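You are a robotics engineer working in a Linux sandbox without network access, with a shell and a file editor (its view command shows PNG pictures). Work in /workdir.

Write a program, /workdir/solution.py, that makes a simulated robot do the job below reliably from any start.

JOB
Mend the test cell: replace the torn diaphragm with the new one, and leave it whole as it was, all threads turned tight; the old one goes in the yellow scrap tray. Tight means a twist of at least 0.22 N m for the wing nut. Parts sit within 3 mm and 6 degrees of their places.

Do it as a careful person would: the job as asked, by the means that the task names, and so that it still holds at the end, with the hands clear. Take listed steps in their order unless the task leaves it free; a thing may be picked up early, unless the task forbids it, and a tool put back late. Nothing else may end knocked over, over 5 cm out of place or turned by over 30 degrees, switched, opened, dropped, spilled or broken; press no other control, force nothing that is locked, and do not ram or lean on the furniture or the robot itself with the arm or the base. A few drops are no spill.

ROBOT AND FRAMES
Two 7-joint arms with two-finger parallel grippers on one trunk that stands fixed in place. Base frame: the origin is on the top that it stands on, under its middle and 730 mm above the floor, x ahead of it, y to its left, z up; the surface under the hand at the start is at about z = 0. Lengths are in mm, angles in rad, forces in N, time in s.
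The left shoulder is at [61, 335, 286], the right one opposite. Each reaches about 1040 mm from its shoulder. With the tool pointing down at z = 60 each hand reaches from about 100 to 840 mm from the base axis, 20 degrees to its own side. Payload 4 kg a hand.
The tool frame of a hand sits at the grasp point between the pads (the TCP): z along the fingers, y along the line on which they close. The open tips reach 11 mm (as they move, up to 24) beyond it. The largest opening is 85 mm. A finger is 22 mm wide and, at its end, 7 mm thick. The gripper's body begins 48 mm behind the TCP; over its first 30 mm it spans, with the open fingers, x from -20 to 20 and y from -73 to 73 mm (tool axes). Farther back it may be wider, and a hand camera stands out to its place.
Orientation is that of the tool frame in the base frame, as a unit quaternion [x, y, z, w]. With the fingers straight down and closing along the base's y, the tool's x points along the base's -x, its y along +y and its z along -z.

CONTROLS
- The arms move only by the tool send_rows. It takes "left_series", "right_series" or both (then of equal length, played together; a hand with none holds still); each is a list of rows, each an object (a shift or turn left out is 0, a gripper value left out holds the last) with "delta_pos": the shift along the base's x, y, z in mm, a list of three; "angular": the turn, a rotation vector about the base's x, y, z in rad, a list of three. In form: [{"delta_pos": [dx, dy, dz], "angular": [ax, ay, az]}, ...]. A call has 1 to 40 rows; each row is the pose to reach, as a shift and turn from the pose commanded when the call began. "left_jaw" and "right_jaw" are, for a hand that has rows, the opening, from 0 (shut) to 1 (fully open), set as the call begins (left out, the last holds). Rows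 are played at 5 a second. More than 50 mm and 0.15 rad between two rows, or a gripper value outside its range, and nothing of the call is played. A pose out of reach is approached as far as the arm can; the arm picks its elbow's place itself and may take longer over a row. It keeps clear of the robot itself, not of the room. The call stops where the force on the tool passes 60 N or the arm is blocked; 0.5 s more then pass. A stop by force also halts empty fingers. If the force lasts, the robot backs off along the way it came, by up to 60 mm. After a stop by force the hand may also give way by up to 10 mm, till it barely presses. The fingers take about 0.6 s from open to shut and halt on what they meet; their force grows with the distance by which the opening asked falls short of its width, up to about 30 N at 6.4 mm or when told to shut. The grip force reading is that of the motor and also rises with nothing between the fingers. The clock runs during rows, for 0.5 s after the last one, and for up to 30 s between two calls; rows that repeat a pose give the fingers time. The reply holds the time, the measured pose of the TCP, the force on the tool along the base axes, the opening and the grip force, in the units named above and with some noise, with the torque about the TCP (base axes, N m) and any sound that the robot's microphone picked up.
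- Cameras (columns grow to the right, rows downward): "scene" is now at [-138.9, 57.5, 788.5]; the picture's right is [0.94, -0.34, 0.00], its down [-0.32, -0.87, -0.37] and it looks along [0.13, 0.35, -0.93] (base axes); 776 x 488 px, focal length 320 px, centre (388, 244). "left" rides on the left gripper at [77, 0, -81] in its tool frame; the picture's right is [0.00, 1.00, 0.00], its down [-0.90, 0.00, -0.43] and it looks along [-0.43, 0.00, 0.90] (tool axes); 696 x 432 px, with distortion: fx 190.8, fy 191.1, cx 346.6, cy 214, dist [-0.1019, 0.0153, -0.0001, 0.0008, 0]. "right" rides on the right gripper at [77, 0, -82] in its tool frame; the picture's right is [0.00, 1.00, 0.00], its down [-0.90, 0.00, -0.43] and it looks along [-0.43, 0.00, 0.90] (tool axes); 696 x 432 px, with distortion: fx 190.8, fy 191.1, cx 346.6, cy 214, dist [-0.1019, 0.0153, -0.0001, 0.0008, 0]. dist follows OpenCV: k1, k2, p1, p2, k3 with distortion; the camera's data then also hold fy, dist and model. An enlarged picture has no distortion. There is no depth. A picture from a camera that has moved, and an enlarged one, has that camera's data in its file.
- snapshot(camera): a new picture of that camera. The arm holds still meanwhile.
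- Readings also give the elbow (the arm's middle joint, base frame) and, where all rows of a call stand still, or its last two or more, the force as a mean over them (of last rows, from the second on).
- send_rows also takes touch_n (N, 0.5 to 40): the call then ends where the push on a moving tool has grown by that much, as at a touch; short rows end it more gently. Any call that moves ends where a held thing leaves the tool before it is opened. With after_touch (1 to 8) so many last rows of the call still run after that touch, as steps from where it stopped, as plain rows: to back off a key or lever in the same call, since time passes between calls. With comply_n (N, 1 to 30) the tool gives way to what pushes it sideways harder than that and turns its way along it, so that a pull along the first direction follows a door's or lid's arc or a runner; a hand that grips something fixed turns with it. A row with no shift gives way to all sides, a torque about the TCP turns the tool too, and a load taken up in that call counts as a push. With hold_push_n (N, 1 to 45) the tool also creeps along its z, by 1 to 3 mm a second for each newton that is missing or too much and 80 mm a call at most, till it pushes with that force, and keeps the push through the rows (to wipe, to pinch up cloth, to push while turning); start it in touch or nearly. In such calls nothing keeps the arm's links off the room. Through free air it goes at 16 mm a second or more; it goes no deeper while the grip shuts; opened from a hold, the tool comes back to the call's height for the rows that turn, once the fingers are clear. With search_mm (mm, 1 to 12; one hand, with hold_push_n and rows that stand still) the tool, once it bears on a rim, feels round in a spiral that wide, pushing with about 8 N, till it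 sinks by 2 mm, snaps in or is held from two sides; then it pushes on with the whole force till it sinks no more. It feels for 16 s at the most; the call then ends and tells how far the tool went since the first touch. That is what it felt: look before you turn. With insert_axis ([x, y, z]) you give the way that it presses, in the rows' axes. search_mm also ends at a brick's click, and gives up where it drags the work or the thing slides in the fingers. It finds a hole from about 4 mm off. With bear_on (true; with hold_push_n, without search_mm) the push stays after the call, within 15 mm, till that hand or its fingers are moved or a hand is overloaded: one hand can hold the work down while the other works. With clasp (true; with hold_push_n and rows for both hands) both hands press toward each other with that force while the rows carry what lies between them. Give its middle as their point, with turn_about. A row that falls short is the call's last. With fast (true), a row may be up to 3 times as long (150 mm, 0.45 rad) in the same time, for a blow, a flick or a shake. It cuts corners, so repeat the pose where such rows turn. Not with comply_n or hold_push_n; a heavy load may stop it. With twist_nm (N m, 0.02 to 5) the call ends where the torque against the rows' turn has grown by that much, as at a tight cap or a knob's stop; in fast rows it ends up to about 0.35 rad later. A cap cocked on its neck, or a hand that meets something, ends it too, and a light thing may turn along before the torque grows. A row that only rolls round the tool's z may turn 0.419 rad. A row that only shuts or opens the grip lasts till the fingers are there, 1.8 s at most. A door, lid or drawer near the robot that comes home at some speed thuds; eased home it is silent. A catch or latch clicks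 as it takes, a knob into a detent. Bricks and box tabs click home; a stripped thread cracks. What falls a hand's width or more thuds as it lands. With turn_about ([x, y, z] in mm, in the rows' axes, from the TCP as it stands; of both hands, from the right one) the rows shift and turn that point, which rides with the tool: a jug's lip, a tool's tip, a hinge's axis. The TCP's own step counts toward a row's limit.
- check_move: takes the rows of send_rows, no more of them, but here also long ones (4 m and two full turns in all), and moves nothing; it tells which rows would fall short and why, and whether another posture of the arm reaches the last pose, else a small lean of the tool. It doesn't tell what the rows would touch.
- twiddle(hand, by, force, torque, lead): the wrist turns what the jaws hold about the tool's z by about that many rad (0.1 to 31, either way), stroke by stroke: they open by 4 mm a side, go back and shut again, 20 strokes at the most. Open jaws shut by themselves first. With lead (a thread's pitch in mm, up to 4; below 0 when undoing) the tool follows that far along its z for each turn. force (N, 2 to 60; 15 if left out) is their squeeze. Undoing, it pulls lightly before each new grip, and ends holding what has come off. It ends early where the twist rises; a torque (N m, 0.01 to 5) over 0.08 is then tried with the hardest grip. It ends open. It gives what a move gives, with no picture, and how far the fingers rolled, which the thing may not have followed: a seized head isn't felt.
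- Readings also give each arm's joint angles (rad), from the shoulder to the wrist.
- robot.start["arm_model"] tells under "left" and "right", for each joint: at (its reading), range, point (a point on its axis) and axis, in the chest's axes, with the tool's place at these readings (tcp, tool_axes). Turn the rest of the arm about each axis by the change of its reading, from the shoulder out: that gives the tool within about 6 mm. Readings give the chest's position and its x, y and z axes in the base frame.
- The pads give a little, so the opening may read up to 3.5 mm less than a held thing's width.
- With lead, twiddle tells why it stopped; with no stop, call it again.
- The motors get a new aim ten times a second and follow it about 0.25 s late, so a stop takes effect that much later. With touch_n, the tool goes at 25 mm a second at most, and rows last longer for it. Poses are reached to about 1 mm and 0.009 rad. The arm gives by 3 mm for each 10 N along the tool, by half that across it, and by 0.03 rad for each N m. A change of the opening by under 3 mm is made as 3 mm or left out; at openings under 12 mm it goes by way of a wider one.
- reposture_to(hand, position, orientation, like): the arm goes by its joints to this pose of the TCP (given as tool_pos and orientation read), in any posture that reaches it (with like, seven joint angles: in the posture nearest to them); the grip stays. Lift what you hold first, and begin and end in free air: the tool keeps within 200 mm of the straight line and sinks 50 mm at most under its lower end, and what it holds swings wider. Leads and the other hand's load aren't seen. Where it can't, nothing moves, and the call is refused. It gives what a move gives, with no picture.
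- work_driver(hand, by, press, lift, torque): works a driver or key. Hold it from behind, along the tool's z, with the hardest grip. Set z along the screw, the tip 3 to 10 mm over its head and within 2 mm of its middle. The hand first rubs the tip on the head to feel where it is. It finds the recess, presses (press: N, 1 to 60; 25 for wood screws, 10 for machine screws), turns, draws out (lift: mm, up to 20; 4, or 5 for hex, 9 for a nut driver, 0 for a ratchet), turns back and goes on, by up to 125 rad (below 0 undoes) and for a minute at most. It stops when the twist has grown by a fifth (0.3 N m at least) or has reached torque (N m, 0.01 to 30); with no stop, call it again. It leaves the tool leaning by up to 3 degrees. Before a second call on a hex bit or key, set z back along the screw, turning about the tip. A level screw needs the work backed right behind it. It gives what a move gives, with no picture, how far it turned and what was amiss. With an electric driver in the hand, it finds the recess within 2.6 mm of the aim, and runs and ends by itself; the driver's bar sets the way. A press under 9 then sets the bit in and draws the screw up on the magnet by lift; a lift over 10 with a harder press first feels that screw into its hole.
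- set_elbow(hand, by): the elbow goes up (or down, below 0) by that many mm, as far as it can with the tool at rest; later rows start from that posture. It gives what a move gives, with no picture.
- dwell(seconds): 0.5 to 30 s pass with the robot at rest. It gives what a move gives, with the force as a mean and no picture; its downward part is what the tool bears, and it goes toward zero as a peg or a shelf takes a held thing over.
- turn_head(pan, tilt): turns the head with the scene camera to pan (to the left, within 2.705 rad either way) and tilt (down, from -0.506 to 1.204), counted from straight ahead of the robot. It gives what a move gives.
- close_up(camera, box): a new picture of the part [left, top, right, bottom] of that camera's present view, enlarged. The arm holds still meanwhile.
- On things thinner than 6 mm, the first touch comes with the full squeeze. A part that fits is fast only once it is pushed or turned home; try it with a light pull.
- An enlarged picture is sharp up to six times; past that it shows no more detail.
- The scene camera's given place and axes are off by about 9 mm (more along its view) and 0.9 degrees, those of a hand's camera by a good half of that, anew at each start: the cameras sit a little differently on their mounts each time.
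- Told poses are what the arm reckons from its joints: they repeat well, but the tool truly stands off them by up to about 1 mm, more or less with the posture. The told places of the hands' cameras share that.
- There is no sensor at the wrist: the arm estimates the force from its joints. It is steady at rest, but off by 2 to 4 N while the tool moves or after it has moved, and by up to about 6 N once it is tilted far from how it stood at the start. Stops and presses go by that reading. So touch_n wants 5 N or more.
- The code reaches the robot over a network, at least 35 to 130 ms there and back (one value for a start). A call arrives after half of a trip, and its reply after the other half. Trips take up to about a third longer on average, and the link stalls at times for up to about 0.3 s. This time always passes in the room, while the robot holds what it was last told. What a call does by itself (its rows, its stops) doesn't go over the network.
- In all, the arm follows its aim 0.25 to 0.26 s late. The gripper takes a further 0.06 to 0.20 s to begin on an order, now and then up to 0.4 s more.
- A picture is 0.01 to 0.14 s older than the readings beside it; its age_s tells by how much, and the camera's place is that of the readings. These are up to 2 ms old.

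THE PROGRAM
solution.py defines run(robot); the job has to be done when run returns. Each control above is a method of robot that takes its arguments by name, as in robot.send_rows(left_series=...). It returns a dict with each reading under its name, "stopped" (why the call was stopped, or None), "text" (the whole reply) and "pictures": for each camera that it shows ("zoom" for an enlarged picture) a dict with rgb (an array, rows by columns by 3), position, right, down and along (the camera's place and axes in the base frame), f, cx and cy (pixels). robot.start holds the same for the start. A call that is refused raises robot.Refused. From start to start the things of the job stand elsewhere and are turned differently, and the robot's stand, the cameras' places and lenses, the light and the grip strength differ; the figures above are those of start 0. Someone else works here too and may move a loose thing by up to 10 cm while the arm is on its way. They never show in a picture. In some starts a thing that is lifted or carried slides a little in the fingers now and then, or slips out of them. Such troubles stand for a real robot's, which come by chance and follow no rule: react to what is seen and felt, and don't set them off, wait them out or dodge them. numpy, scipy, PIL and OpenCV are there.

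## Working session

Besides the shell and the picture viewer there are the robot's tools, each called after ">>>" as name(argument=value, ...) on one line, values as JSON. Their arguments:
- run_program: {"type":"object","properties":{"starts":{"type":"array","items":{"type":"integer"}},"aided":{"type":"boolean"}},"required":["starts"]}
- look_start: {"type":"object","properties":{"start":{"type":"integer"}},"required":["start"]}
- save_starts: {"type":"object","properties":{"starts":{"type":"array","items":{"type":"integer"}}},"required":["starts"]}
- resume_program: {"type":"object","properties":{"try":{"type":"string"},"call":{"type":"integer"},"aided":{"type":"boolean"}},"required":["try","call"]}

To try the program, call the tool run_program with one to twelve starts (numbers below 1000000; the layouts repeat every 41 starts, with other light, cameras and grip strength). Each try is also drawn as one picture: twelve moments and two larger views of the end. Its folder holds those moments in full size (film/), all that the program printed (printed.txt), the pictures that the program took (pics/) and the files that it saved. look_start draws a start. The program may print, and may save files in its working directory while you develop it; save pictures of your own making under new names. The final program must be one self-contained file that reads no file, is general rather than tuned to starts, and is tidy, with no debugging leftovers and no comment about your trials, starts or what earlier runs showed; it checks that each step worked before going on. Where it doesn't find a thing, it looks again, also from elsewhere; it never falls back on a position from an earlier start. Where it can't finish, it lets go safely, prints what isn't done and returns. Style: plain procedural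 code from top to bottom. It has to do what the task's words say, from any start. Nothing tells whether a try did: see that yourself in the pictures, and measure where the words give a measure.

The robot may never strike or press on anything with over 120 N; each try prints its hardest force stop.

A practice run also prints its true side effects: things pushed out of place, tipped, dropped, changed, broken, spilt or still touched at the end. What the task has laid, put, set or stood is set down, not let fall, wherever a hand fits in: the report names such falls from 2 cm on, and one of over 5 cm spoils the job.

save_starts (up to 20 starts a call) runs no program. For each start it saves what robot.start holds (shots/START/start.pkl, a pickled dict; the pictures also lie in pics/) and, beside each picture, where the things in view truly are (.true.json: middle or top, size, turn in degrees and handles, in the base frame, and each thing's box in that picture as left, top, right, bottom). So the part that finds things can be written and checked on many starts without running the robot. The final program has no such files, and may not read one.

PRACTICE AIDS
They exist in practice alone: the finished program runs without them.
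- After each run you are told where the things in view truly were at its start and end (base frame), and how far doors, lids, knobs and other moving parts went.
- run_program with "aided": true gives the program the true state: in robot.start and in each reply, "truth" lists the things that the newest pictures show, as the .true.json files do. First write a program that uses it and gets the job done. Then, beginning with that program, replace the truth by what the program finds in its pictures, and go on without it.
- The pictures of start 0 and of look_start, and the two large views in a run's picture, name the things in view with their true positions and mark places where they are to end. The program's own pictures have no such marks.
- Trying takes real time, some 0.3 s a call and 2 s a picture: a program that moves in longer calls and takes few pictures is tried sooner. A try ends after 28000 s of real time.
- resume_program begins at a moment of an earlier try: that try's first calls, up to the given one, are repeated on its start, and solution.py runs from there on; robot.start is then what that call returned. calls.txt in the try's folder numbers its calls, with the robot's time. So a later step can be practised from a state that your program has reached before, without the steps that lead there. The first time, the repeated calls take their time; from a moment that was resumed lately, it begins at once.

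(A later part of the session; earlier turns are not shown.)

```bash
cd /workdir; cat src/d_vision.py src/e_scene.py
```

```text
# ------------------------------------------------------------------ vision

def view_of(picture, mount=np.eye(4)):
    """A picture with its camera; mount is the camera's true pose in its told one."""
    told = np.eye(4)
    told[:3] = np.stack([picture[key] for key in ("right", "down", "along", "position")], 1)
    told[:3, :3] = Rotation.from_matrix(told[:3, :3]).as_matrix()
    return {"told": told, "pose": told @ mount, "rgb": np.asarray(picture["rgb"]), "dist": picture.get("dist"),
            "focal": np.array([picture["f"], picture.get("fy", picture["f"])]),
            "centre": np.array([picture["cx"], picture["cy"]]), "fingers": [], "slopes": {}}


def project(view, points):
    local = apply(inverse(view["pose"]), points)
    flat = local[..., :2] / np.maximum(local[..., 2:], 1e-3)
    if view["dist"] is not None:
        k1, k2, p1, p2, k3 = view["dist"]
        flat = np.clip(flat, -9, 9)
        x, y = flat[..., 0], flat[..., 1]
        r2 = x * x + y * y
        gain = 1 + r2 * (k1 + r2 * (k2 + r2 * k3))
        flat = np.stack([x * gain + 2 * p1 * x * y + p2 * (r2 + 2 * x * x),
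                         y * gain + p1 * (r2 + 2 * y * y) + 2 * p2 * x * y], -1)
    return flat * view["focal"] + view["centre"] - 0.5


def in_frame(view, pixels, margin=4):
    rows, columns = view["rgb"].shape[:2]
    return ((pixels >= margin) & (pixels < np.array([columns, rows]) - margin)).all(-1)


def pixels_per_mm(view, point):
    return view["focal"][0] / max(30.0, apply(inverse(view["pose"]), point)[2])


def pick_up(image, pixels):
    """The image's values at any array of pixel places."""
    flat = np.clip(pixels, -5, 5000).astype(np.float32).reshape(-1, pixels.shape[-2], 2)
    values = [cv2.remap(image, flat[i:i + 30000], None, cv2.INTER_LINEAR) for i in range(0, len(flat), 30000)]
    return np.concatenate(values).reshape(pixels.shape[:-1] + image.shape[2:])


def slopes(view, blur):
    """The picture's structure tensor, in units of its own grain."""
    blur = max(1.0, round(blur * 2) / 2)
    if blur not in view["slopes"]:
        smooth = cv2.GaussianBlur(np.log(view["rgb"].astype(np.float32) + 25), (0, 0), blur)
        dx, dy = (cv2.Sobel(smooth, cv2.CV_32F, *order) for order in ((1, 0), (0, 1)))
        tensor = np.stack([(dx * dx).sum(2), (dx * dy).sum(2), (dy * dy).sum(2)], 2)
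        grain = max(np.median(tensor[::3, ::3, 0] + tensor[::3, ::3, 2]), (0.03 / blur) ** 2)
        view["slopes"][blur] = tensor / np.float32(grain)
    return view["slopes"][blur]


def edge_strength(tensor, pixels, normals):
    """How much steeper the picture is across an edge than along it."""
    xx, xy, yy = np.moveaxis(pick_up(tensor, pixels), -1, 0)
    nx, ny = normals[..., 0], normals[..., 1]
    across = np.maximum(xx * nx * nx + 2 * xy * nx * ny + yy * ny * ny, 0)
    return np.maximum(np.sqrt(across) - 1.5 * np.sqrt(np.maximum(xx + yy - across, 0)), 0)


def seen_edges(view, solids, pose, others, gap):
    """The part's edge points and directions, in its own frame, that show in the view."""
    eye = view["pose"][:3, 3]
    lines = [outline(solid, apply(inverse(pose), eye), gap) for solid in solids]
    points, runs = (np.concatenate(column) for column in zip(*lines))
    keep = in_frame(view, project(view, apply(pose, points)))
    points, runs = points[keep], runs[keep]
    keep = ~hidden(apply(pose, points), eye, [(solids, pose)] + list(others) + view["fingers"])
    return points[keep], runs[keep]


def edges_in_picture(view, pose, points, runs):
    pixels = project(view, apply(pose, points))
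    ahead = unit(project(view, apply(pose, points + 0.1 * runs)) - pixels)
    return pixels, ahead[:, ::-1] * (1, -1)


def edge_offsets(view, pixels, normals, reach):
    """For each edge point, the way to the likeliest edge within reach, and a weight."""
    steps = np.linspace(-1, 1, 33) * max(2.0 * reach, 2.5)
    strength = edge_strength(slopes(view, reach / 4), pixels[:, None] + normals[:, None] * steps[:, None],
                             normals[:, None])
    before, here, after = strength[:, :-2], strength[:, 1:-1], strength[:, 2:]
    merit = (here >= before) * (here > after) * here / (here + 4) * np.exp(-0.5 * (steps[1:-1] / max(reach, 1)) ** 2)
    best = np.arange(len(pixels)), merit.argmax(1)
    bend = np.minimum(before[best] - 2 * here[best] + after[best], -1e-6)
    offsets = steps[1:-1][best[1]] + np.clip((before[best] - after[best]) / (2 * bend), -1, 1) * (steps[1] - steps[0])
    return offsets, merit[best] * (here[best] > 1.5)


def nudged(pose, step, frame):
    """The pose shifted and turned by six numbers in the axes of a frame."""
    return frame @ pose_of(step[:3], step[3:]) @ inverse(frame) @ pose


def fit_step(rows, offsets, weights, reach, total, spread):
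    """One robust least-squares step; spread is how far each number may stray from zero."""
    step = np.zeros(len(spread))
    for _ in range(4):
        weight = weights / (1 + ((offsets - rows @ step) / (0.5 * reach)) ** 2) ** 2 / reach ** 2
        step = np.linalg.solve(rows.T @ (rows * weight[:, None]) + np.diag(spread ** -2.0),
                               rows.T @ (weight * offsets) - total / spread ** 2)
    return step


def refine(view, solids, pose, others, spread, frame=None, reaches=(1.0, 0.6, 0.4, 0.3, 0.25), gap=1.5):
    """Draws the part's edges onto those of the picture; gives the pose and how well they match."""
    frame = pose if frame is None else frame
    spread = np.maximum(spread, 1e-6)
    total = np.zeros(6)
    scale = pixels_per_mm(view, pose[:3, 3])
    for i, reach in enumerate(reaches):
        now = nudged(pose, total, frame)
        if i in (0, len(reaches) // 2):
            points, runs = seen_edges(view, solids, now, others, gap)
        if len(points) < 12:
            return now, 0.0
        pixels, normals = edges_in_picture(view, now, points, runs)
        offsets, weights = edge_offsets(view, pixels, normals, reach * scale)
        rows = np.stack([((project(view, apply(nudged(pose, total + step, frame), points)) - pixels) * normals).sum(1)
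                         for step in 1e-4 * np.eye(6)], 1) / 1e-4
        total += fit_step(rows, offsets, weights, max(reach * scale, 1.0), total, spread)
    now = nudged(pose, total, frame)
    offsets, weights = edge_offsets(view, *edges_in_picture(view, now, points, runs), 0.25 * scale)
    return now, float(np.mean(weights * (np.abs(offsets) < max(0.4 * scale, 1.0))))


def search(view, solids, poses, others, shifts, coarse, count=1, gap=2.5):
    """The best few of the poses, each tried at all the shifts, which lie about coarse apart."""
    found = []
    for pose in poses:
        points, runs = seen_edges(view, solids, pose, others, gap)
        if len(points) < 12:
            continue
        normals = edges_in_picture(view, pose, points, runs)[1]
        tensor = slopes(view, 0.6 * coarse * pixels_per_mm(view, pose[:3, 3]))
        strength = edge_strength(tensor, project(view, apply(pose, points) + shifts[:, None]), normals)
        scores = (strength / (strength + 4)).mean(1)
        for _ in range(count):
            best = scores.argmax()
            found.append((float(scores[best]), shifted(pose, shifts[best])))
            scores[np.linalg.norm(shifts - shifts[best], axis=1) < 2.5 * coarse] = -1
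    return [pose for _, pose in sorted(found, key=lambda pair: -pair[0])[:count]]


def best_fit(view, solids, poses, others, spread, reaches, gap=1.5):
    """The best of some rough poses once each is refined, and how well it matches."""
    fits = [refine(view, solids, pose, others, spread, reaches=reaches, gap=gap) for pose in poses]
    return max(fits, key=lambda fit: fit[1], default=(None, 0.0))


def grid(reach, step, one=(1, 0, 0), other=(0, 1, 0)):
    ticks = np.arange(-round(reach / step), round(reach / step) + 1) * step
    return (ticks[:, None, None] * np.array(one) + ticks[None, :, None] * np.array(other)).reshape(-1, 3)


def calibrate(views, solids, guesses):
    """Fits a standing thing's place and yaw together with the camera's mount; guesses has a pose per view.

    Gives the thing's pose, the mount, and how well the views then match."""
    spread = np.array([1e3, 1e3, 1e3, 6, 6, 8, 0.012, 0.012, 0.012])
    numbers = np.r_[guesses[-1][:2, 3], yaw_of(guesses[-1]), np.zeros(6)]

    def arrange(values):
        for view in views:
            view["pose"] = view["told"] @ pose_of(values[3:6], values[6:])
        return standing((values[0], values[1], 0), values[2])

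    def misfit(values):
        pose = arrange(values)
        return np.concatenate([((project(view, apply(pose, points)) - targets) * normals).sum(1)
                               for view, (points, targets, normals) in zip(views, matches)]
                              + [0.3 * (values / spread)[3:]])

    for reaches in ((1, 0.7, 0.5), (2, 1.5, 1, 0.7, 0.5), (0.7, 0.5, 0.4)):
        matches = []
        for view, guess in zip(views, guesses):
            pose = refine(view, solids, guess, [], [3, 3, 3, 0.01, 0.01, 0.03], reaches=reaches, gap=3.0)[0]
            points, runs = seen_edges(view, solids, pose, [], 3.0)
            pixels, normals = edges_in_picture(view, pose, points, runs)
            scale = pixels_per_mm(view, pose[:3, 3])
            offsets, weights = edge_offsets(view, pixels, normals, 0.4 * scale)
            matches.append((points, pixels + offsets[:, None] * normals, normals * weights[:, None] ** 0.5 / scale))
        numbers = least_squares(misfit, numbers, loss="soft_l1", f_scale=0.15, x_scale=[1, 1, 0.01] + [1] * 3 + [0.01] * 3).x
        guesses = [arrange(numbers)] * len(views)
    quality = np.median([refine(view, solids, guesses[0], [], np.zeros(6), reaches=(0.3,), gap=3.0)[1] for view in views])
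    return guesses[0], pose_of(numbers[3:6], numbers[6:]), quality


def edge_profiles(view, pose, points, runs):
    """How the picture's edge strength runs across each of a part's edge points, scaled for comparing."""
    pixels, normals = edges_in_picture(view, pose, points, runs)
    scale = pixels_per_mm(view, pose[:3, 3])
    steps = np.linspace(-1.8, 1.8, 19)[:, None] * scale
    strength = edge_strength(slopes(view, 0.25 * scale), pixels[:, None] + normals[:, None] * steps, normals[:, None])
    strength = strength / (strength + 4)
    return unit((strength - strength.mean(1, keepdims=True)).ravel())


MAP_STEP = 2.0


def on_level(view, pixels, height):
    """Where the sight lines through pixels of an undistorted view meet a level plane."""
    rays = np.c_[(np.asarray(pixels) + 0.5 - view["centre"]) / view["focal"], np.ones(len(pixels))] @ view["pose"][:3, :3].T
    eye = view["pose"][:3, 3]
    return eye + rays * ((height - eye[2]) / np.minimum(rays[:, 2:], -0.05))


def cell_candidates(view, count):
    """Where the head camera's picture looks most like a drawing of the closed cell."""
    grey = cv2.GaussianBlur(np.log(view["rgb"].astype(np.float32).mean(2) + 15), (0, 0), 0.8)
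    grey = cv2.copyMakeBorder(grey, 200, 200, 200, 200, cv2.BORDER_REPLICATE)
    found = []
    for place in grid(900, 120):
        middle = project(view, place + 40 * UP)
        if np.linalg.norm(place) > 950 or not in_frame(view, middle, -10):
            continue
        column, row = np.round(middle).astype(int) + 200
        for yaw in np.arange(0, 180, 9) * DEG:
            drawing = np.ones((240, 240), np.float32)
            for solid, shade in zip(CLOSED_CELL, CELL_SHADES):
                pixels = project(view, apply(standing(place, yaw), solid["corners"])) - middle + 120
                cv2.fillConvexPoly(drawing, cv2.convexHull(np.round(pixels).astype(np.int32)), shade)
            mask = cv2.dilate((drawing < 1).astype(np.uint8), np.ones((9, 9), np.uint8))
            cv2.fillConvexPoly(mask, cv2.convexHull(cv2.findNonZero(mask)), 1)
            x, y, w, h = cv2.boundingRect(mask)
            drawing = cv2.GaussianBlur(np.log(drawing), (0, 0), 1.2)[y:y + h, x:x + w]
            window = grey[row + y - 150:row + y + h - 90, column + x - 150:column + x + w - 90]
            scores = cv2.matchTemplate(window, drawing, cv2.TM_CCOEFF_NORMED, mask=mask[y:y + h, x:x + w])
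            score, at = cv2.minMaxLoc(np.where(np.abs(scores) <= 1, scores, 0))[1::2]
            found.append((score, standing(on_level(view, [middle + at - 30], 40)[0] - 40 * UP, yaw)))
    best = []
    for score, pose in sorted(found, key=lambda pair: -pair[0]):
        if len(best) < count and all(apart(pose[:3, 3], other[:3, 3]) > 60 for _, other in best):
            best.append((score, pose))
    return best


def disc(radius):
    return cv2.getStructuringElement(cv2.MORPH_ELLIPSE, (2 * round(radius / MAP_STEP) + 1,) * 2)


def on_map(places, points):
    return (np.asarray(points)[..., 1::-1] - places[0, 0, 1::-1]) / MAP_STEP


def footprint(places, solids, pose, eye=None):
    """The part of the map that lies under a thing, or behind it for an eye."""
    mask = np.zeros(places.shape[:2], np.uint8)
    for solid in solids:
        corners = apply(pose, solid["corners"])
        if eye is not None:
            corners = eye + (corners - eye) * eye[2] / (eye[2] - corners[:, 2:])
        cv2.fillConvexPoly(mask, cv2.convexHull(np.round(on_map(places, corners)).astype(np.int32)), 1)
    return mask


def colours_on_map(view, places, height):
    """The view laid onto a level plane, as logarithms of its colours, and what of the plane it shows."""
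    points = places + height * UP
    pixels = project(view, points)
    local = apply(inverse(view["pose"]), points)
    shown = in_frame(view, pixels) & (np.hypot(local[..., 0], local[..., 1]) < 2.2 * local[..., 2])
    smooth = cv2.GaussianBlur(np.log(view["rgb"].astype(np.float32) + 15), (0, 0), 0.8)
    return pick_up(smooth, pixels), shown


def past_the_robot(view, places, columns):
    """Which places the view shows with neither its own gripper nor one of the robot's columns in the way."""
    eye = view["pose"][:3, 3]
    rays = (places - eye)[..., :2]
    shown = colours_on_map(view, places, 0)[1]
    for foot, radius in columns:
        share = np.clip(rays @ (foot - eye)[:2] / np.maximum((rays ** 2).sum(2), 1), 0, 1)
        shown &= np.linalg.norm(eye[:2] + share[..., None] * rays - foot[:2], axis=2) > radius + 6
    solids, tool = view["fingers"][0]
    start, ends = apply(inverse(tool), eye), apply(inverse(tool), places)
    for x in (15, -15):
        passing = start + (ends - start) * (start[0] - x) / np.maximum(start[0] - ends[..., :1], 1e-3)
        shown &= (passing[..., 2] > 22) | ((np.abs(passing[..., 1]) < 30) & (passing[..., 2] > -35)) | (np.abs(passing[..., 1]) > 90)
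    return shown


def bench_like(view, places, shown, sample):
    """Which of the shown places look smooth, and coloured as most of a sample of them."""
    tensor = pick_up(slopes(view, 1), project(view, places))
    smooth = shown & (tensor[..., 0] + tensor[..., 2] < 8)
    if (smooth & sample).sum() < 200:
        return None
    colours = colours_on_map(view, places, 0)[0]
    tint = colours - np.median(colours[smooth & sample], 0)
    return smooth & (np.ptp(tint, axis=2) < 0.3) & (np.abs(tint.mean(2)) < 0.75)


def bare_bench(view, places, cell, columns):
    """One where the view shows bench that reaches up to the cell, else minus one, or nought where it shows nothing."""
    whole = {"corners": corners_of(CLOSED_CELL)}
    shown = past_the_robot(view, places, columns) & (footprint(places, [whole], cell, view["pose"][:3, 3]) == 0)
    plate = footprint(places, [PLATE], cell)
    beside = cv2.dilate(plate, disc(60)) > cv2.dilate(plate, disc(20))
    bench = bench_like(view, places, shown, beside)
    if bench is None:
        return np.zeros(plate.shape)
    bench = cv2.morphologyEx(bench.astype(np.uint8), cv2.MORPH_OPEN, disc(10))
    labels = cv2.connectedComponents(bench, connectivity=4)[1]
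    names, counts = np.unique(labels[beside & (bench > 0)], return_counts=True)
    return shown * (2.0 * np.isin(labels, names[counts > 120]) - 1)


def blobs(view, places, shown, solids):
    """Poses for a part at the blots of about its size among the shown places, the likeliest first."""
    bench, eye = bench_like(view, places, shown, shown), view["pose"][:3, 3]
    if bench is None:
        return []
    blots = cv2.morphologyEx((shown & ~bench).astype(np.uint8), cv2.MORPH_CLOSE, disc(4))
    cv2.fillPoly(blots, cv2.findContours(blots, cv2.RETR_EXTERNAL, cv2.CHAIN_APPROX_SIMPLE)[0], 1)
    blots = cv2.morphologyEx(blots, cv2.MORPH_OPEN, disc(6))
    found = []
    for contour in cv2.findContours(blots, cv2.RETR_EXTERNAL, cv2.CHAIN_APPROX_SIMPLE)[0]:
        corners = cv2.boxPoints(cv2.minAreaRect(contour))[:, ::-1] * MAP_STEP + places[0, 0, :2]
        pose = standing((*corners.mean(0), 0), bearing(max(np.diff(corners, axis=0), key=np.linalg.norm)))
        shade = footprint(places, solids, pose, eye) > 0
        if shade.any():
            misfit = abs(math.log(cv2.contourArea(contour) / (cv2.dilate(shade * np.uint8(1), disc(4)).sum()) + 1e-6))
            found.append((misfit, shifted(pose, pose[:3, 3] - places[shade].mean(0))))
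    return [pose for misfit, pose in sorted(found, key=lambda pair: pair[0]) if misfit < 1.2]


def patches(view, places, height, test, sizes):
    """The patches of one colour on a level plane that have about these two sizes, as (misfit, pose)."""
    colours, shown = colours_on_map(view, places, height)
    tint = colours - np.median(colours[shown] - colours[shown][:, 1:2], 0)
    mask = cv2.morphologyEx((shown & test(*np.moveaxis(tint, 2, 0))).astype(np.uint8), cv2.MORPH_CLOSE, disc(4))
    found = []
    for contour in cv2.findContours(mask, cv2.RETR_EXTERNAL, cv2.CHAIN_APPROX_SIMPLE)[0]:
        corners = cv2.boxPoints(cv2.minAreaRect(contour))[:, ::-1] * MAP_STEP + places[0, 0, :2]
        sides = sorted((corners[1] - corners[0], corners[2] - corners[1]), key=np.linalg.norm, reverse=True)
        misfit = np.abs(np.linalg.norm(sides, axis=1) + MAP_STEP - sizes).max()
        if misfit < 0.15 * sizes[0] + 4:
            found.append((misfit, standing((*corners.mean(0), 0), bearing(sides[0]))))
    return found


def is_red(red, green, blue):
    return (red - green > 0.55) & (green - blue < 0.35)


def is_yellow(red, green, blue):
    return (green - blue > 0.42) & (red - green > 0.05) & (red - green < 0.55)
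```

```bash
cd /workdir; cat src/f_arm.py src/g_survey.py
```

```text
# ----------------------------------------------------------------- the arm
# A stance is five numbers: the TCP's place, the azimuth of the camera's side of the hand,
# and how far the fingers lean toward that side.

STILL = [{"delta_pos": [0.0, 0.0, 0.0]}]
SIDES = {"right": 1, "left": -1}
WRIST = 310.0
SHOULDER = 286.0
CLEAR = 150.0
LOOKOUT = 240.0
COLUMN_BERTH = 180.0
ELBOW_PLAY = 0.3


class Trouble(Exception):
    """A step that can't be finished."""


def order(job, control, **arguments):
    reply = getattr(job["robot"], control)(**arguments)
    job["readings"].update(reply)
    return reply


def reading(job, name):
    return job["readings"][job["hand"] + "_" + name]


def tool_pose(job):
    return pose_of(reading(job, "tool_pos"), Rotation.from_quat(reading(job, "orientation")).as_rotvec())


def tool_at(stance):
    return standing(stance[:3], stance[3]) @ pose_of(turn=(0, -stance[4], 0)) @ np.diag([1.0, -1, -1, 1])


def arm_bearing(job, place):
    return bearing(place[:3] - job["bases"][job["hand"]])


def easy_azimuth(job, place):
    return arm_bearing(job, place) - SIDES[job["hand"]] * 35 * DEG


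def stance_now(job):
    """The present stance, with the azimuth counted the way the wrist is wound."""
    tool = tool_pose(job)
    wound = arm_bearing(job, tool[:3, 3]) + SIDES[job["hand"]] * reading(job, "joint angles")[6]
    azimuth = wound + wrap(bearing(tool[:3, 1]) + TURN / 4 - wound)
    return np.r_[tool[:3, 3], azimuth, math.asin(tool[:3, 2] @ heading(azimuth))]


def at_height(stance, height):
    return np.r_[stance[:2], height, stance[3:]]


def round_the_column(job, start, goal):
    """The stances after the start on a line to a goal, bent where it would pass close to the other arm's column."""
    foot = next(base for hand, base in job["bases"].items() if hand != job["hand"])
    length, way = apart(start, goal), []
    for share in np.linspace(0, 1, int(length / 50) + 2)[1:-1]:
        stance = start + share * (goal - start)
        least = min(COLUMN_BERTH, apart(start, foot) + 0.6 * share * length, apart(goal, foot) + 0.6 * (1 - share) * length)
        if apart(stance, foot) < least:
            way.append(np.r_[foot[:2] + least * unit(stance[:2] - foot[:2]), stance[2:]])
    return way + [goal]


def between(job, stances, step, turn):
    """The stances after the first on a way through all of them, at most a step and a turn apart."""
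    way = [stances[0]]
    for start, goal in zip(stances, stances[1:]):
        for corner in round_the_column(job, start, goal):
            change = corner - way[-1]
            count = max(1, math.ceil(np.linalg.norm(change[:3]) / step), math.ceil(math.hypot(*change[3:]) / turn))
            way += [corner - change * left / count for left in range(count)[::-1]]
    return way[1:]


def rows_through(job, stances):
    now, rows, last = tool_pose(job), [], np.zeros(3)
    for stance in stances:
        tool = tool_at(stance)
        turn = Rotation.from_matrix(tool[:3, :3] @ now[:3, :3].T).as_rotvec()
        last = min((turn, turn - TURN * unit(turn)), key=lambda vector: np.linalg.norm(vector - last))
        rows.append({"delta_pos": (tool[:3, 3] - now[:3, 3]).tolist(), "angular": last.tolist()})
    return rows


def straight_rows(shift, step=45.0):
    count = max(1, math.ceil(np.linalg.norm(shift) / step))
    return [{"delta_pos": (shift * (i + 1) / count).tolist()} for i in range(count)]


def rolling_rows(roll, lift=0.0):
    """Rows that ease into and out of a roll about the upright, which keeps the hand on its axis."""
    count = max(2, math.ceil(abs(roll) / 0.16))
    shares = (1 - np.cos(np.arange(1, count + 1) * math.pi / count)) / 2
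    return [{"delta_pos": [0.0, 0.0, lift * share], "angular": [0.0, 0.0, roll * share]} for share in shares]


def follow_held(job):
    """Keeps track of the carried part."""
    name = job["held"]["name"]
    thing = job["things"][name]
    thing["pose"] = tool_pose(job) @ job["held"]["pose"]
    if reading(job, "opening") < job["held"]["opening"] - 4:
        print(f"The {name} has slipped out of the fingers.")
        thing.update(pose=fallen_pose(job, name, thing["pose"]), lost=True)
        job["held"] = None


def send(job, rows, opening=None, **options):
    """Plays rows on the working hand; tells whether the call was stopped."""
    options[job["hand"] + "_series"] = rows
    if opening is not None:
        options[job["hand"] + "_jaw"] = min(1.0, opening / 85)
    stopped = order(job, "send_rows", **options)["stopped"]
    if job["held"]:
        follow_held(job)
    return bool(stopped)


def reachable(job, stances, leeway=0.0):
    """Whether the arm can go through the stances, with some leeway to all sides at the last two."""
    spare = [stance + np.r_[leeway * heading(i * QUARTER), 0, 0] for stance in stances[:-3:-1] for i in range(4) if leeway]
    ways = (between(job, [stance_now(job)] + stances + spare, 30 * size, 0.12 * size) for size in 1.2 ** np.arange(30))
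    rows = rows_through(job, next(way for way in ways if len(way) <= 40))
    try:
        return not any("fall short" in key for key in job["robot"].check_move(**{job["hand"] + "_series": rows}))
    except job["robot"].Refused:
        return False


def arrived(job, goal, slack=3.0):
    miss = stance_now(job) - goal
    return np.linalg.norm(miss[:3]) < slack and math.hypot(*miss[3:]) < 0.02 + slack / 100


def keep_elbow_up(job):
    if reading(job, "elbow")[2] < 440:
        with contextlib.suppress(job["robot"].Refused):
            order(job, "set_elbow", hand=job["hand"], by=80)


def glide(job, goal, opening=None, step=45.0, **options):
    """Moves to a stance; tells whether the hand got there."""
    way = between(job, [stance_now(job), goal], step, 0.13)
    for piece in np.array_split(way, math.ceil(len(way) / 16)):
        if send(job, rows_through(job, piece), opening, **options) or not arrived(job, piece[-1], 10):
            break
    return arrived(job, goal)


def rise(job, height):
    now = stance_now(job)
    return now[2] > height - 3 or glide(job, at_height(now, height))


def travel(job, goal, opening=None):
    """Goes up, across and down to a stance in free air, or back if it falls short; tells whether the hand got there."""
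    if not rise(job, min(goal[2], CLEAR)):
        return False
    start = stance_now(job)
    glide(job, at_height(goal, max(goal[2], start[2] if apart(goal, start) > 150 else 0)), opening)
    keep_elbow_up(job)
    if arrived(job, goal) or (apart(goal, stance_now(job)) < 25 and glide(job, goal)):
        return True
    glide(job, at_height(start, max(start[2], stance_now(job)[2])))
    return False


def elbow_astray(job):
    """How far the third joint is from where it holds the elbow away from the robot's middle; the arm reaches most so."""
    stance = stance_now(job)
    roll = stance[3] - easy_azimuth(job, stance)
    return reading(job, "joint angles")[2] + 0.65 * SIDES[job["hand"]] + 0.27 * roll


def swing_elbow_out(job):
    if abs(elbow_astray(job)) > ELBOW_PLAY and rise(job, LOOKOUT):
        joints = np.array(reading(job, "joint angles")) - 1.75 * elbow_astray(job) * np.eye(7)[2]
        with contextlib.suppress(job["robot"].Refused):
            order(job, "reposture_to", hand=job["hand"], position=list(reading(job, "tool_pos")),
                  orientation=list(reading(job, "orientation")), like=joints.tolist())


def feel_down(job, goal, heights):
    """Comes down by stages at these heights over a stance, which keeps the joints' play taken up.

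    Tells whether nothing was in the way and nothing slipped out of the fingers."""
    held, stages = job["held"], [at_height(goal, goal[2] + height) for height in heights]
    glide(job, stages[0])
    for stage in stages[1:]:
        if not any(job["held"] is held and glide(job, stage, step=step, touch_n=12) for step in (5, 2)):
            return False
    return job["held"] is held


def press_down(job, height, force):
    """Sinks slowly to a height of the TCP; tells whether it touched something before."""
    depth = min(58.0, max(1.0, stance_now(job)[2] - height))
    return send(job, straight_rows(-depth * UP, 1.5), touch_n=force)


def take_view(job, middle=None, half=0.0):
    """A picture of the hand camera: its whole view, or enlarged round a point."""
    if middle is None:
        picture = order(job, "snapshot", camera=job["hand"])["pictures"][job["hand"]]
        job["lens"] = dict(view_of(picture), pose=inverse(tool_pose(job)) @ view_of(picture)["told"])
    else:
        lens = dict(job["lens"], pose=tool_pose(job) @ job["lens"]["pose"] @ job["mount"])
        size = np.array(lens["rgb"].shape[1::-1], float)
        reach = min(200.0, max(36.0, half * pixels_per_mm(lens, middle)))
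        pixel = np.clip(project(lens, middle), reach, size - reach)
        box = np.r_[pixel - reach, pixel + reach].tolist()
        picture = order(job, "close_up", camera=job["hand"], box=box)["pictures"]["zoom"]
    return dict(view_of(picture, job["mount"]), fingers=[(fingers(reading(job, "opening")), tool_pose(job))])


# -------------------------------------------------------------- the survey

HIGH = 350.0
GOOD_FIT = 0.25


def stand_aside(job, hand, place):
    """Lifts the hand that isn't needed and swings it away from a place."""
    job["hand"] = hand
    rise(job, HIGH + 50)
    base, start = job["bases"][hand], stance_now(job)
    first, radius = arm_bearing(job, start), apart(start, base)
    swing = arm_bearing(job, place) - SIDES[hand] * 120 * DEG - first
    if swing * SIDES[hand] < 0:
        way = [np.r_[base + (radius + (500 - radius) * share) * heading(first + swing * share) + start[2] * UP,
                     start[3] + swing * share, 0] for share in np.linspace(0, 1, int(abs(swing) / 0.07) + 2)[1:]]
        send(job, rows_through(job, way[:40]))


def fit_cell(view, poses, reach, step):
    """The closed cell's seeming pose near one of some poses, and how well it matches.

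    Its height is left free, since the camera's told place may be off along its view."""
    poses = [shifted(pose, height * UP) for pose in poses for height in np.arange(-24, 25, 2.5 * step)]
    rough = search(view, CLOSED_CELL, poses, [], grid(reach, step), step, count=4, gap=6)
    return best_fit(view, CLOSED_CELL, rough, [], [4, 4, 8, 0.01, 0.01, 0.05], (step, 2, 1.5, 1, 0.7, 0.5), gap=3)


def cell_seen_from_above(job, guess):
    """Takes the better placed hand high over a guess; gives the cell's pose if it is there."""
    place = guess[:3, 3]
    idle, hand = sorted(SIDES, key=lambda name: -abs(apart(place, job["bases"][name]) - 480))
    job["hand"] = hand
    rise(job, HIGH)
    stand_aside(job, idle, place)
    job["hand"] = hand
    yaw = easy_azimuth(job, place) + wrap(yaw_of(guess) - easy_azimuth(job, place), TURN / 2)
    stance = np.r_[place[:2], HIGH, yaw, 0]
    if not (reachable(job, [stance]) and travel(job, stance, 85)):
        return None
    take_view(job)
    poses = [standing(place, yaw + turn) for turn in np.arange(-15, 16, 3) * DEG]
    pose, quality = fit_cell(take_view(job, place + 40 * UP, 170), poses, 60, 4)
    return standing(pose[:3, 3] * (1, 1, 0), yaw_of(pose)) if quality > GOOD_FIT else None


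def find_cell(job):
    pictures = job["robot"].start["pictures"]
    pan, tilt = job["readings"]["head pan, tilt"]
    for look in (None, (pan + 0.5, tilt), (pan - 0.5, tilt), (0.0, 0.9), (-pan, tilt)):
        if look:
            order(job, "turn_head", pan=float(np.clip(look[0], -2.7, 2.7)), tilt=min(look[1], 1.2))
            pictures = order(job, "snapshot", camera="scene")["pictures"]
        for score, guess in cell_candidates(view_of(pictures["scene"]), 3):
            pose = cell_seen_from_above(job, guess) if score > 0.45 else None
            if pose is not None:
                return pose
    raise Trouble("the test cell was not found")


def measure_cell(job, guess):
    """Views the closed cell from several sides; gives its pose and wide views of the bench round it."""
    place = guess[:3, 3]
    yaw = easy_azimuth(job, place) + wrap(yaw_of(guess) - easy_azimuth(job, place))
    swing_elbow_out(job)
    wide, close, guesses = [], [], []
    for along, height, roll in ((0, 240, 60), (60, 240, 0), (-60, 240, 0), (-20, 150, 0), (0, 150, -70),
                                (0, 150, -135), (0, 240, -135)):
        stance = np.r_[place + along * heading(yaw) + height * UP, yaw + SIDES[job["hand"]] * roll * DEG, 0]
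        if reachable(job, [stance]) and travel(job, stance):
            wide.append(take_view(job))
            close.append(take_view(job, place + 40 * UP, 115))
            guesses.append(fit_cell(close[-1], [guess], 36, 2)[0])
    if len(close) < 3:
        raise Trouble("the hand can't view the cell from enough sides")
    pose, job["mount"], quality = calibrate(close, CLOSED_CELL, guesses)
    if quality < GOOD_FIT:
        raise Trouble("the cell doesn't look as it should")
    for view in wide:
        view["pose"] = view["told"] @ job["mount"]
    return pose, wide


def columns(job):
    """The robot's own uprights, as (foot, radius)."""
    return [(base, 50) for base in job["bases"].values()] + [(np.zeros(3), 62)]


def map_ground(job):
    """Notes how high the unknown things may be that stand where the bench wasn't seen bare."""
    places = job["places"]
    known = sum(footprint(places, thing["solids"][:1], thing["pose"]) for thing in job["things"].values())
    unknown = (~job["bare"] & (cv2.dilate(known, disc(14)) == 0)).astype(np.uint8)
    unknown = cv2.morphologyEx(unknown, cv2.MORPH_OPEN, disc(4))
    depth = cv2.distanceTransform(unknown, cv2.DIST_L2, 5) * MAP_STEP
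    job["ground"] = unknown * np.minimum(12 + 2.5 * depth, 280).astype(np.float32)
    for foot, radius in columns(job):
        job["ground"][np.linalg.norm(places - foot, axis=2) < radius - 10] = 160


def lookouts(job, place):
    """Takes the hand to one high stance after the other, from over a place outward, and yields the view from each."""
    visited = []
    for spot, turn in itertools.product(place * (1, 1, 0) + sorted(grid(240, 40), key=np.linalg.norm), (0, -60, 60)):
        if len(visited) < 9 and all(apart(spot, other) > 85 for other in visited):
            azimuth = easy_azimuth(job, spot) + SIDES[job["hand"]] * turn * DEG
            stance = np.r_[spot - 50 * heading(azimuth) + LOOKOUT * UP, azimuth, 0]
            way = [at_height(stance_now(job), max(CLEAR, stance_now(job)[2])), stance]
            if (passable(job, [job["ground"]] * 2, hand_points(85), way) and reachable(job, way)
                    and rise(job, CLEAR) and travel(job, stance, None if job["held"] else 85)):
                visited.append(spot)
                yield take_view(job)


def find_by_colour(job, name, views, place):
    """Notes where the tray or the new diaphragm stands, from views at hand or else from the lookouts."""
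    solids, *look = (TRAY, 24, is_yellow, (130, 110)) if name == "tray" else (DIAPHRAGM, 3, is_red, (55, 55))
    for some in itertools.chain([views], ([view] for view in lookouts(job, place))):
        found = [patch for view in some for patch in patches(view, job["places"], *look)]
        if found:
            job["things"][name] = dict(PARTS.get(name, {}), solids=solids, pose=min(found, key=lambda patch: patch[0])[1])
            return
    raise Trouble(f"the {name} was not found")


def seat_of(job, name):
    return job["things"]["cell"]["pose"] @ standing((NUTS.get(name, 0), 0, PARTS[name]["seat"]))


def survey(job):
    """Finds the cell, the bare bench, the tray and the new diaphragm."""
    cell, views = measure_cell(job, find_cell(job))
    job["things"]["cell"] = {"solids": OPEN_CELL, "pose": cell}
    for name in list(NUTS) + STACK + ["torn diaphragm"]:
        job["things"][name] = dict(PARTS[name], pose=seat_of(job, name))
    job["places"] = (cell[:3, 3] + grid(420, MAP_STEP)).reshape(421, 421, 3)
    job["bare"] = sum(bare_bench(view, job["places"], cell, columns(job)) for view in views) > 0
    map_ground(job)
    for name in ("tray", "new diaphragm"):
        find_by_colour(job, name, views, cell[:3, 3])
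    map_ground(job)
```

```bash
cd /workdir; cat src/h_plan.py
```

```text
# ---------------------------------------------------------------- planning

LEANS = np.array([0, 8, -8, 15, -15, 22, -22, 30, -30]) * DEG
STEEP_LEANS = np.array([45, -42, 36, -35, 28, -28]) * DEG
STEEPEST = 42 * DEG
ASKEW = 1 * DEG
TOPPLED = 45 * DEG
PAD = 18.0
SNUG = 2.5
LEEWAY = 3.5


def top_of(thing):
    return apply(thing["pose"], corners_of(thing["solids"]))[:, 2].max()


def hover(job, name, stance):
    """The stance raised so that the part, if it is held, passes over everything else."""
    tallest = max(top_of(thing) for other, thing in job["things"].items() if other != name)
    hang = PARTS[name]["grip"] + 30 * abs(stance[4])
    return at_height(stance, max(tallest + 13 + hang, stance[2] + 35))


def on_cell(job, place):
    x, y, _ = apply(inverse(job["things"]["cell"]["pose"]), place[:3])
    return bool(abs(x) < 84 and abs(y) < 37)


def skyline(job, name, margin=4.0):
    """Maps of how high things stand, a part itself left out: one without what belongs to the cell, one with it."""
    maps = [job["ground"].copy(), job["ground"].copy()]
    for other, thing in job["things"].items():
        for solid in thing["solids"] if other != name else []:
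            heights = footprint(job["places"], [solid], thing["pose"]) * top_of(dict(thing, solids=[solid]))
            for each in maps[on_cell(job, thing["pose"][:3, 3]):]:
                np.maximum(each, heights, out=each, casting="unsafe")
    return [cv2.dilate(each, disc(margin)) for each in maps]


def fallen_pose(job, name, pose):
    """Where a part that has dropped from a pose likely stands: on its seat if it was over it, else on what is below."""
    place = seat_of(job, name)[:3, 3]
    if apart(place, pose[:3, 3]) > 10:
        heights = skyline(dict(job, ground=0 * job["ground"]), name, 1)[1]
        place = np.r_[pose[:2, 3], pick_up(heights, on_map(job["places"], [[pose[:3, 3]]]))[0]]
    return standing(place, yaw_of(pose))


def passable(job, maps, points, stances):
    """Whether points of the tool frame stay over the maps' heights, and the wrist in reach, on a way."""
    shoulder = job["bases"][job["hand"]] + SHOULDER * UP
    for stance in between(job, stances, 25, 0.25)[::-1]:
        tool = tool_at(stance)
        wrist, palm = apply(tool, [-WRIST * UP, -0.5 * WRIST * UP])
        if (apart(wrist, shoulder) < 232 or np.linalg.norm(wrist - shoulder) > 712
                or any(apart(palm, base) < 120 for base in job["bases"].values())):
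            return False
        placed = apply(tool, points)
        heights = pick_up(maps[not on_cell(job, stance)], on_map(job["places"], placed)[None])[0]
        if (placed[:, 2] + 1 < heights).any():
            return False
    return True


def azimuths(job, place, first, step):
    """The azimuths whole steps from a first one that suit the wrist at a place, the easiest first."""
    easy = easy_azimuth(job, place)
    turns = wrap(first + step * np.arange(round(TURN / step)) - easy)
    return [easy + turn for turn in sorted(turns, key=abs) if abs(turn) < 135 * DEG]


def widest_grip(name):
    """The figures for taking a part at its widest along its x axis, as one that lies on its side has to be taken."""
    corners = corners_of(PARTS[name]["solids"])
    half = corners[:, 0].max()
    return {"grip": corners[corners[:, 0] > half - 0.1, 2].mean() + PAD, "opening": 2 * half + 17, "width": 2 * half}


def by_the_tips(job, name):
    return name in NUTS and job["things"][name]["width"] > PARTS[name]["width"]


def grip_azimuths(job, name):
    pose = job["things"][name]["pose"]
    if name in NUTS:
        first, step = yaw_of(pose) + QUARTER * by_the_tips(job, name), TURN / 2
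    elif math.sin(tilt_of(pose)) > 0.5:
        first, step = bearing(pose[:3, 2]), TURN / 2
    else:
        first, step = yaw_of(job["things"]["cell"]["pose"]), 15 * DEG
    return azimuths(job, pose[:3, 3], first, step)


def grip_stance(job, name, azimuth, lean):
    """The stance that takes a part where it is, with the finger tips over what it rests on."""
    thing = job["things"][name]
    pads = apply(thing["pose"], (thing["grip"] - PAD) * UP)
    pads[2] = max(pads[2], apply(thing["pose"], corners_of(thing["solids"]))[:, 2].min() + 7) + 9 * abs(math.sin(lean))
    return np.r_[pads - PAD * (math.sin(lean) * heading(azimuth) - math.cos(lean) * UP), azimuth, lean]


def load_points(job, name, held):
    """Points on the hand and on a part that it holds at a pose, in the tool frame."""
    thing = job["things"][name]
    return np.r_[hand_points(thing["opening"]), apply(held, part_points(thing["solids"]))]


def placing_stance(held, points, place, azimuth):
    """The stance that stands a held part at a place, as upright as the hand can lean and with no point under the place."""
    stance = np.r_[0, 0, 0, azimuth, np.clip(math.atan2(held[0, 2], -held[2, 2]), -STEEPEST, STEEPEST)]
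    stance[:3] = place - (tool_at(stance) @ held)[:3, 3]
    depth = place[2] - apply(tool_at(stance), points)[:, 2].min()
    return at_height(stance, stance[2] + depth) if depth > 1 else stance


def plan_placing(job, name, maps, held, start, goals):
    """The first of the goals that a held part can be brought to from a stance, and the stance that stands it there."""
    points, checks = load_points(job, name, held), 0
    skew, step = 0.0, 15 * DEG
    if name == "cover" or by_the_tips(job, name):
        skew, step = yaw_of(tool_at(placing_stance(held, points, UP, 0)) @ held), TURN / 2
    for goal in goals:
        place, misses = goal["pose"][:3, 3], 0
        for azimuth in goal.get("azimuths") or azimuths(job, place, yaw_of(goal["pose"]) - skew, step):
            end = placing_stance(held, points, place, azimuth)
            way = [hover(job, name, start), hover(job, name, end), end]
            if passable(job, maps, points, way):
                if reachable(job, way, goal.get("leeway", LEEWAY)):
                    return goal, end
                checks, misses = checks + 1, misses + 1
                if checks > 60:
                    return None
                if misses > 3 and len(goals) > 1:
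                    break
    return None


def plan_taking(job, name, goals, leans):
    """The stance that takes a part so that it can be brought to one of the goals, that goal, and the stance there."""
    pose, points = job["things"][name]["pose"], hand_points(job["things"][name]["opening"])
    margins = (skyline(job, name), LEEWAY), (skyline(job, name, 1), 1.0)
    for lean in leans if goals else []:
        dead_ends = 0
        for (maps, leeway), azimuth in itertools.product(margins, grip_azimuths(job, name)):
            if lean * heading(azimuth) @ pose[:3, 2] > 0.2:
                continue
            stance = grip_stance(job, name, azimuth, lean)
            above = hover(job, name, stance)
            way = [at_height(stance_now(job), max(above[2], stance_now(job)[2])), above, stance]
            if (dead_ends < (6 if name == "cover" else 1) and passable(job, maps, points, way)
                    and reachable(job, way, leeway)):
                plan = plan_placing(job, name, margins[0][0], inverse(tool_at(stance)) @ pose, stance, goals)
                if plan:
                    return stance, *plan
                dead_ends += 1
    return None


def plan_fetching(job, name, goals_of):
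    """Chooses how to grip a part; gives the stance, and whether it only serves to stand the part anew on the bench."""
    thing, goals = job["things"][name], goals_of(job, name)
    tilt, hint = tilt_of(thing["pose"]), goals[0].get("lean", 0) if goals else 0
    usual = [0.0] if name in NUTS else sorted(LEANS, key=lambda lean: abs(lean - hint))
    righting = sorted(np.r_[LEANS, STEEP_LEANS], key=lambda lean: abs(abs(lean) - tilt / 2))
    as_usual, at_widest = tilt < TOPPLED, tilt > TOPPLED and name != "cover"
    if name in NUTS:
        at_widest, as_usual = np.abs(thing["pose"][2, :2]) < 0.5
    for possible, grip, leans, makeshift in ((tilt < ASKEW, PARTS[name], usual, False),
                                             (as_usual, PARTS[name], righting, True),
                                             (at_widest, widest_grip(name), righting, True)):
        if possible:
            thing.update(grip)
            plan = plan_taking(job, name, parking(job, name) if makeshift else goals, leans)
            if plan:
                return plan[0], makeshift
    return None


def room_round(job, taken, points):
    """How far each of some points lies from what a map marks as taken."""
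    room = cv2.distanceTransform((taken == 0).astype(np.uint8), cv2.DIST_L2, 5) * MAP_STEP
    return pick_up(room, on_map(job["places"], points))


def parking(job, name):
    """Goals on the bare bench for a part, clear of the lots of those that follow: its own lot, then near and roomy spots."""
    places, things, lots = job["places"], job["things"], job["lots"]
    taken = job["ground"] + sum(lots[other]["room"] for other in ORDER[ORDER.index(name) + 1:] if other in lots)
    for other, thing in things.items():
        if other != name and (other == "cell" or not on_cell(job, thing["pose"][:3, 3])):
            berth = {"cell": 2, "tray": 2, "new diaphragm": 14}.get(other, 6)
            taken += cv2.dilate(footprint(places, thing["solids"], thing["pose"]), disc(berth))
    cell = things["cell"]["pose"]
    spots = apply(cell, grid(300, 10 if name == "cover" else 5))
    reach = np.linalg.norm(spots - job["bases"][job["hand"]], axis=1)
    squeeze = np.maximum(110 - room_round(job, job["ground"] > 120, spots[None])[0], 0)
    effort = np.linalg.norm(spots - cell[:3, 3], axis=1) + 3 * (squeeze + np.maximum(np.abs(reach - 480) - 215, 0))
    found = []
    for yaw in yaw_of(cell) + (np.arange(-90, 90, 15) * DEG if name == "cover" else np.zeros(1)):
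        points = spots[:, None] + apply(standing((0, 0, 0), yaw), part_points(PARTS[name]["solids"]))
        spare = room_round(job, taken, points).min(1)
        cost = effort - 6 * np.minimum(spare, 18) + 20 * abs(yaw - yaw_of(cell))
        found += [(cost[i], spots[i], yaw) for i in np.flatnonzero(spare > 5)]
    chosen = []
    for _, spot, yaw in sorted(found, key=lambda entry: entry[0])[:2500]:
        if len(chosen) < 90 and all(apart(spot, at) > 16 or abs(yaw - turn) > 0.4 for at, turn in chosen):
            chosen.append((spot, yaw))
    goals = [{"pose": standing(spot, yaw), "entry": 0, "slack": 12, "leeway": 2 * LEEWAY} for spot, yaw in chosen]
    return ([lots[name]] if name in lots else []) + goals


def allot_parking(job):
    """Shares the bare bench out among the parts, the most awkward first, each with room for the fingers."""
    things, lots = job["things"], job["lots"]
    for name in ("cover", "clamp ring", *reversed(NUTS), "piston", "spring", "spring cap"):
        parked = {other: dict(things[other], pose=lots[other]["pose"]) for other in ORDER[:ORDER.index(name)] if other in lots}
        trial = dict(job, things={other: things[other] for other in ("cell", "tray", "new diaphragm", name)} | parked)
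        plan = plan_taking(trial, name, parking(trial, name), [0.0] if name in NUTS else LEANS)
        if plan:
            goal, stance = plan[1:]
            pose = standing(goal["pose"][:3, 3], stance[3]) if name in NUTS else goal["pose"]
            jaws = [solid for solid in fingers(PARTS[name]["opening"]) if solid["corners"][:, 2].max() > 0]
            room = cv2.dilate(footprint(job["places"], PARTS[name]["solids"], pose), disc(6))
            room |= footprint(job["places"], jaws, tool_at(stance))
            lots[name] = dict(goal, pose=pose, room=room, lean=stance[4], leeway=LEEWAY)


def seat(job, name):
    return [{"pose": seat_of(job, name), "entry": PARTS[name]["entry"], "slack": SNUG}]


def in_tray(job, name):
    spots = sorted(grid(2, 1, (13, 0, 0), (0, 8, 0)), key=np.linalg.norm)
    return [{"pose": job["things"]["tray"]["pose"] @ standing(spot + TRAY_FLOOR * UP), "entry": 24, "slack": 12}
            for spot in spots]
```

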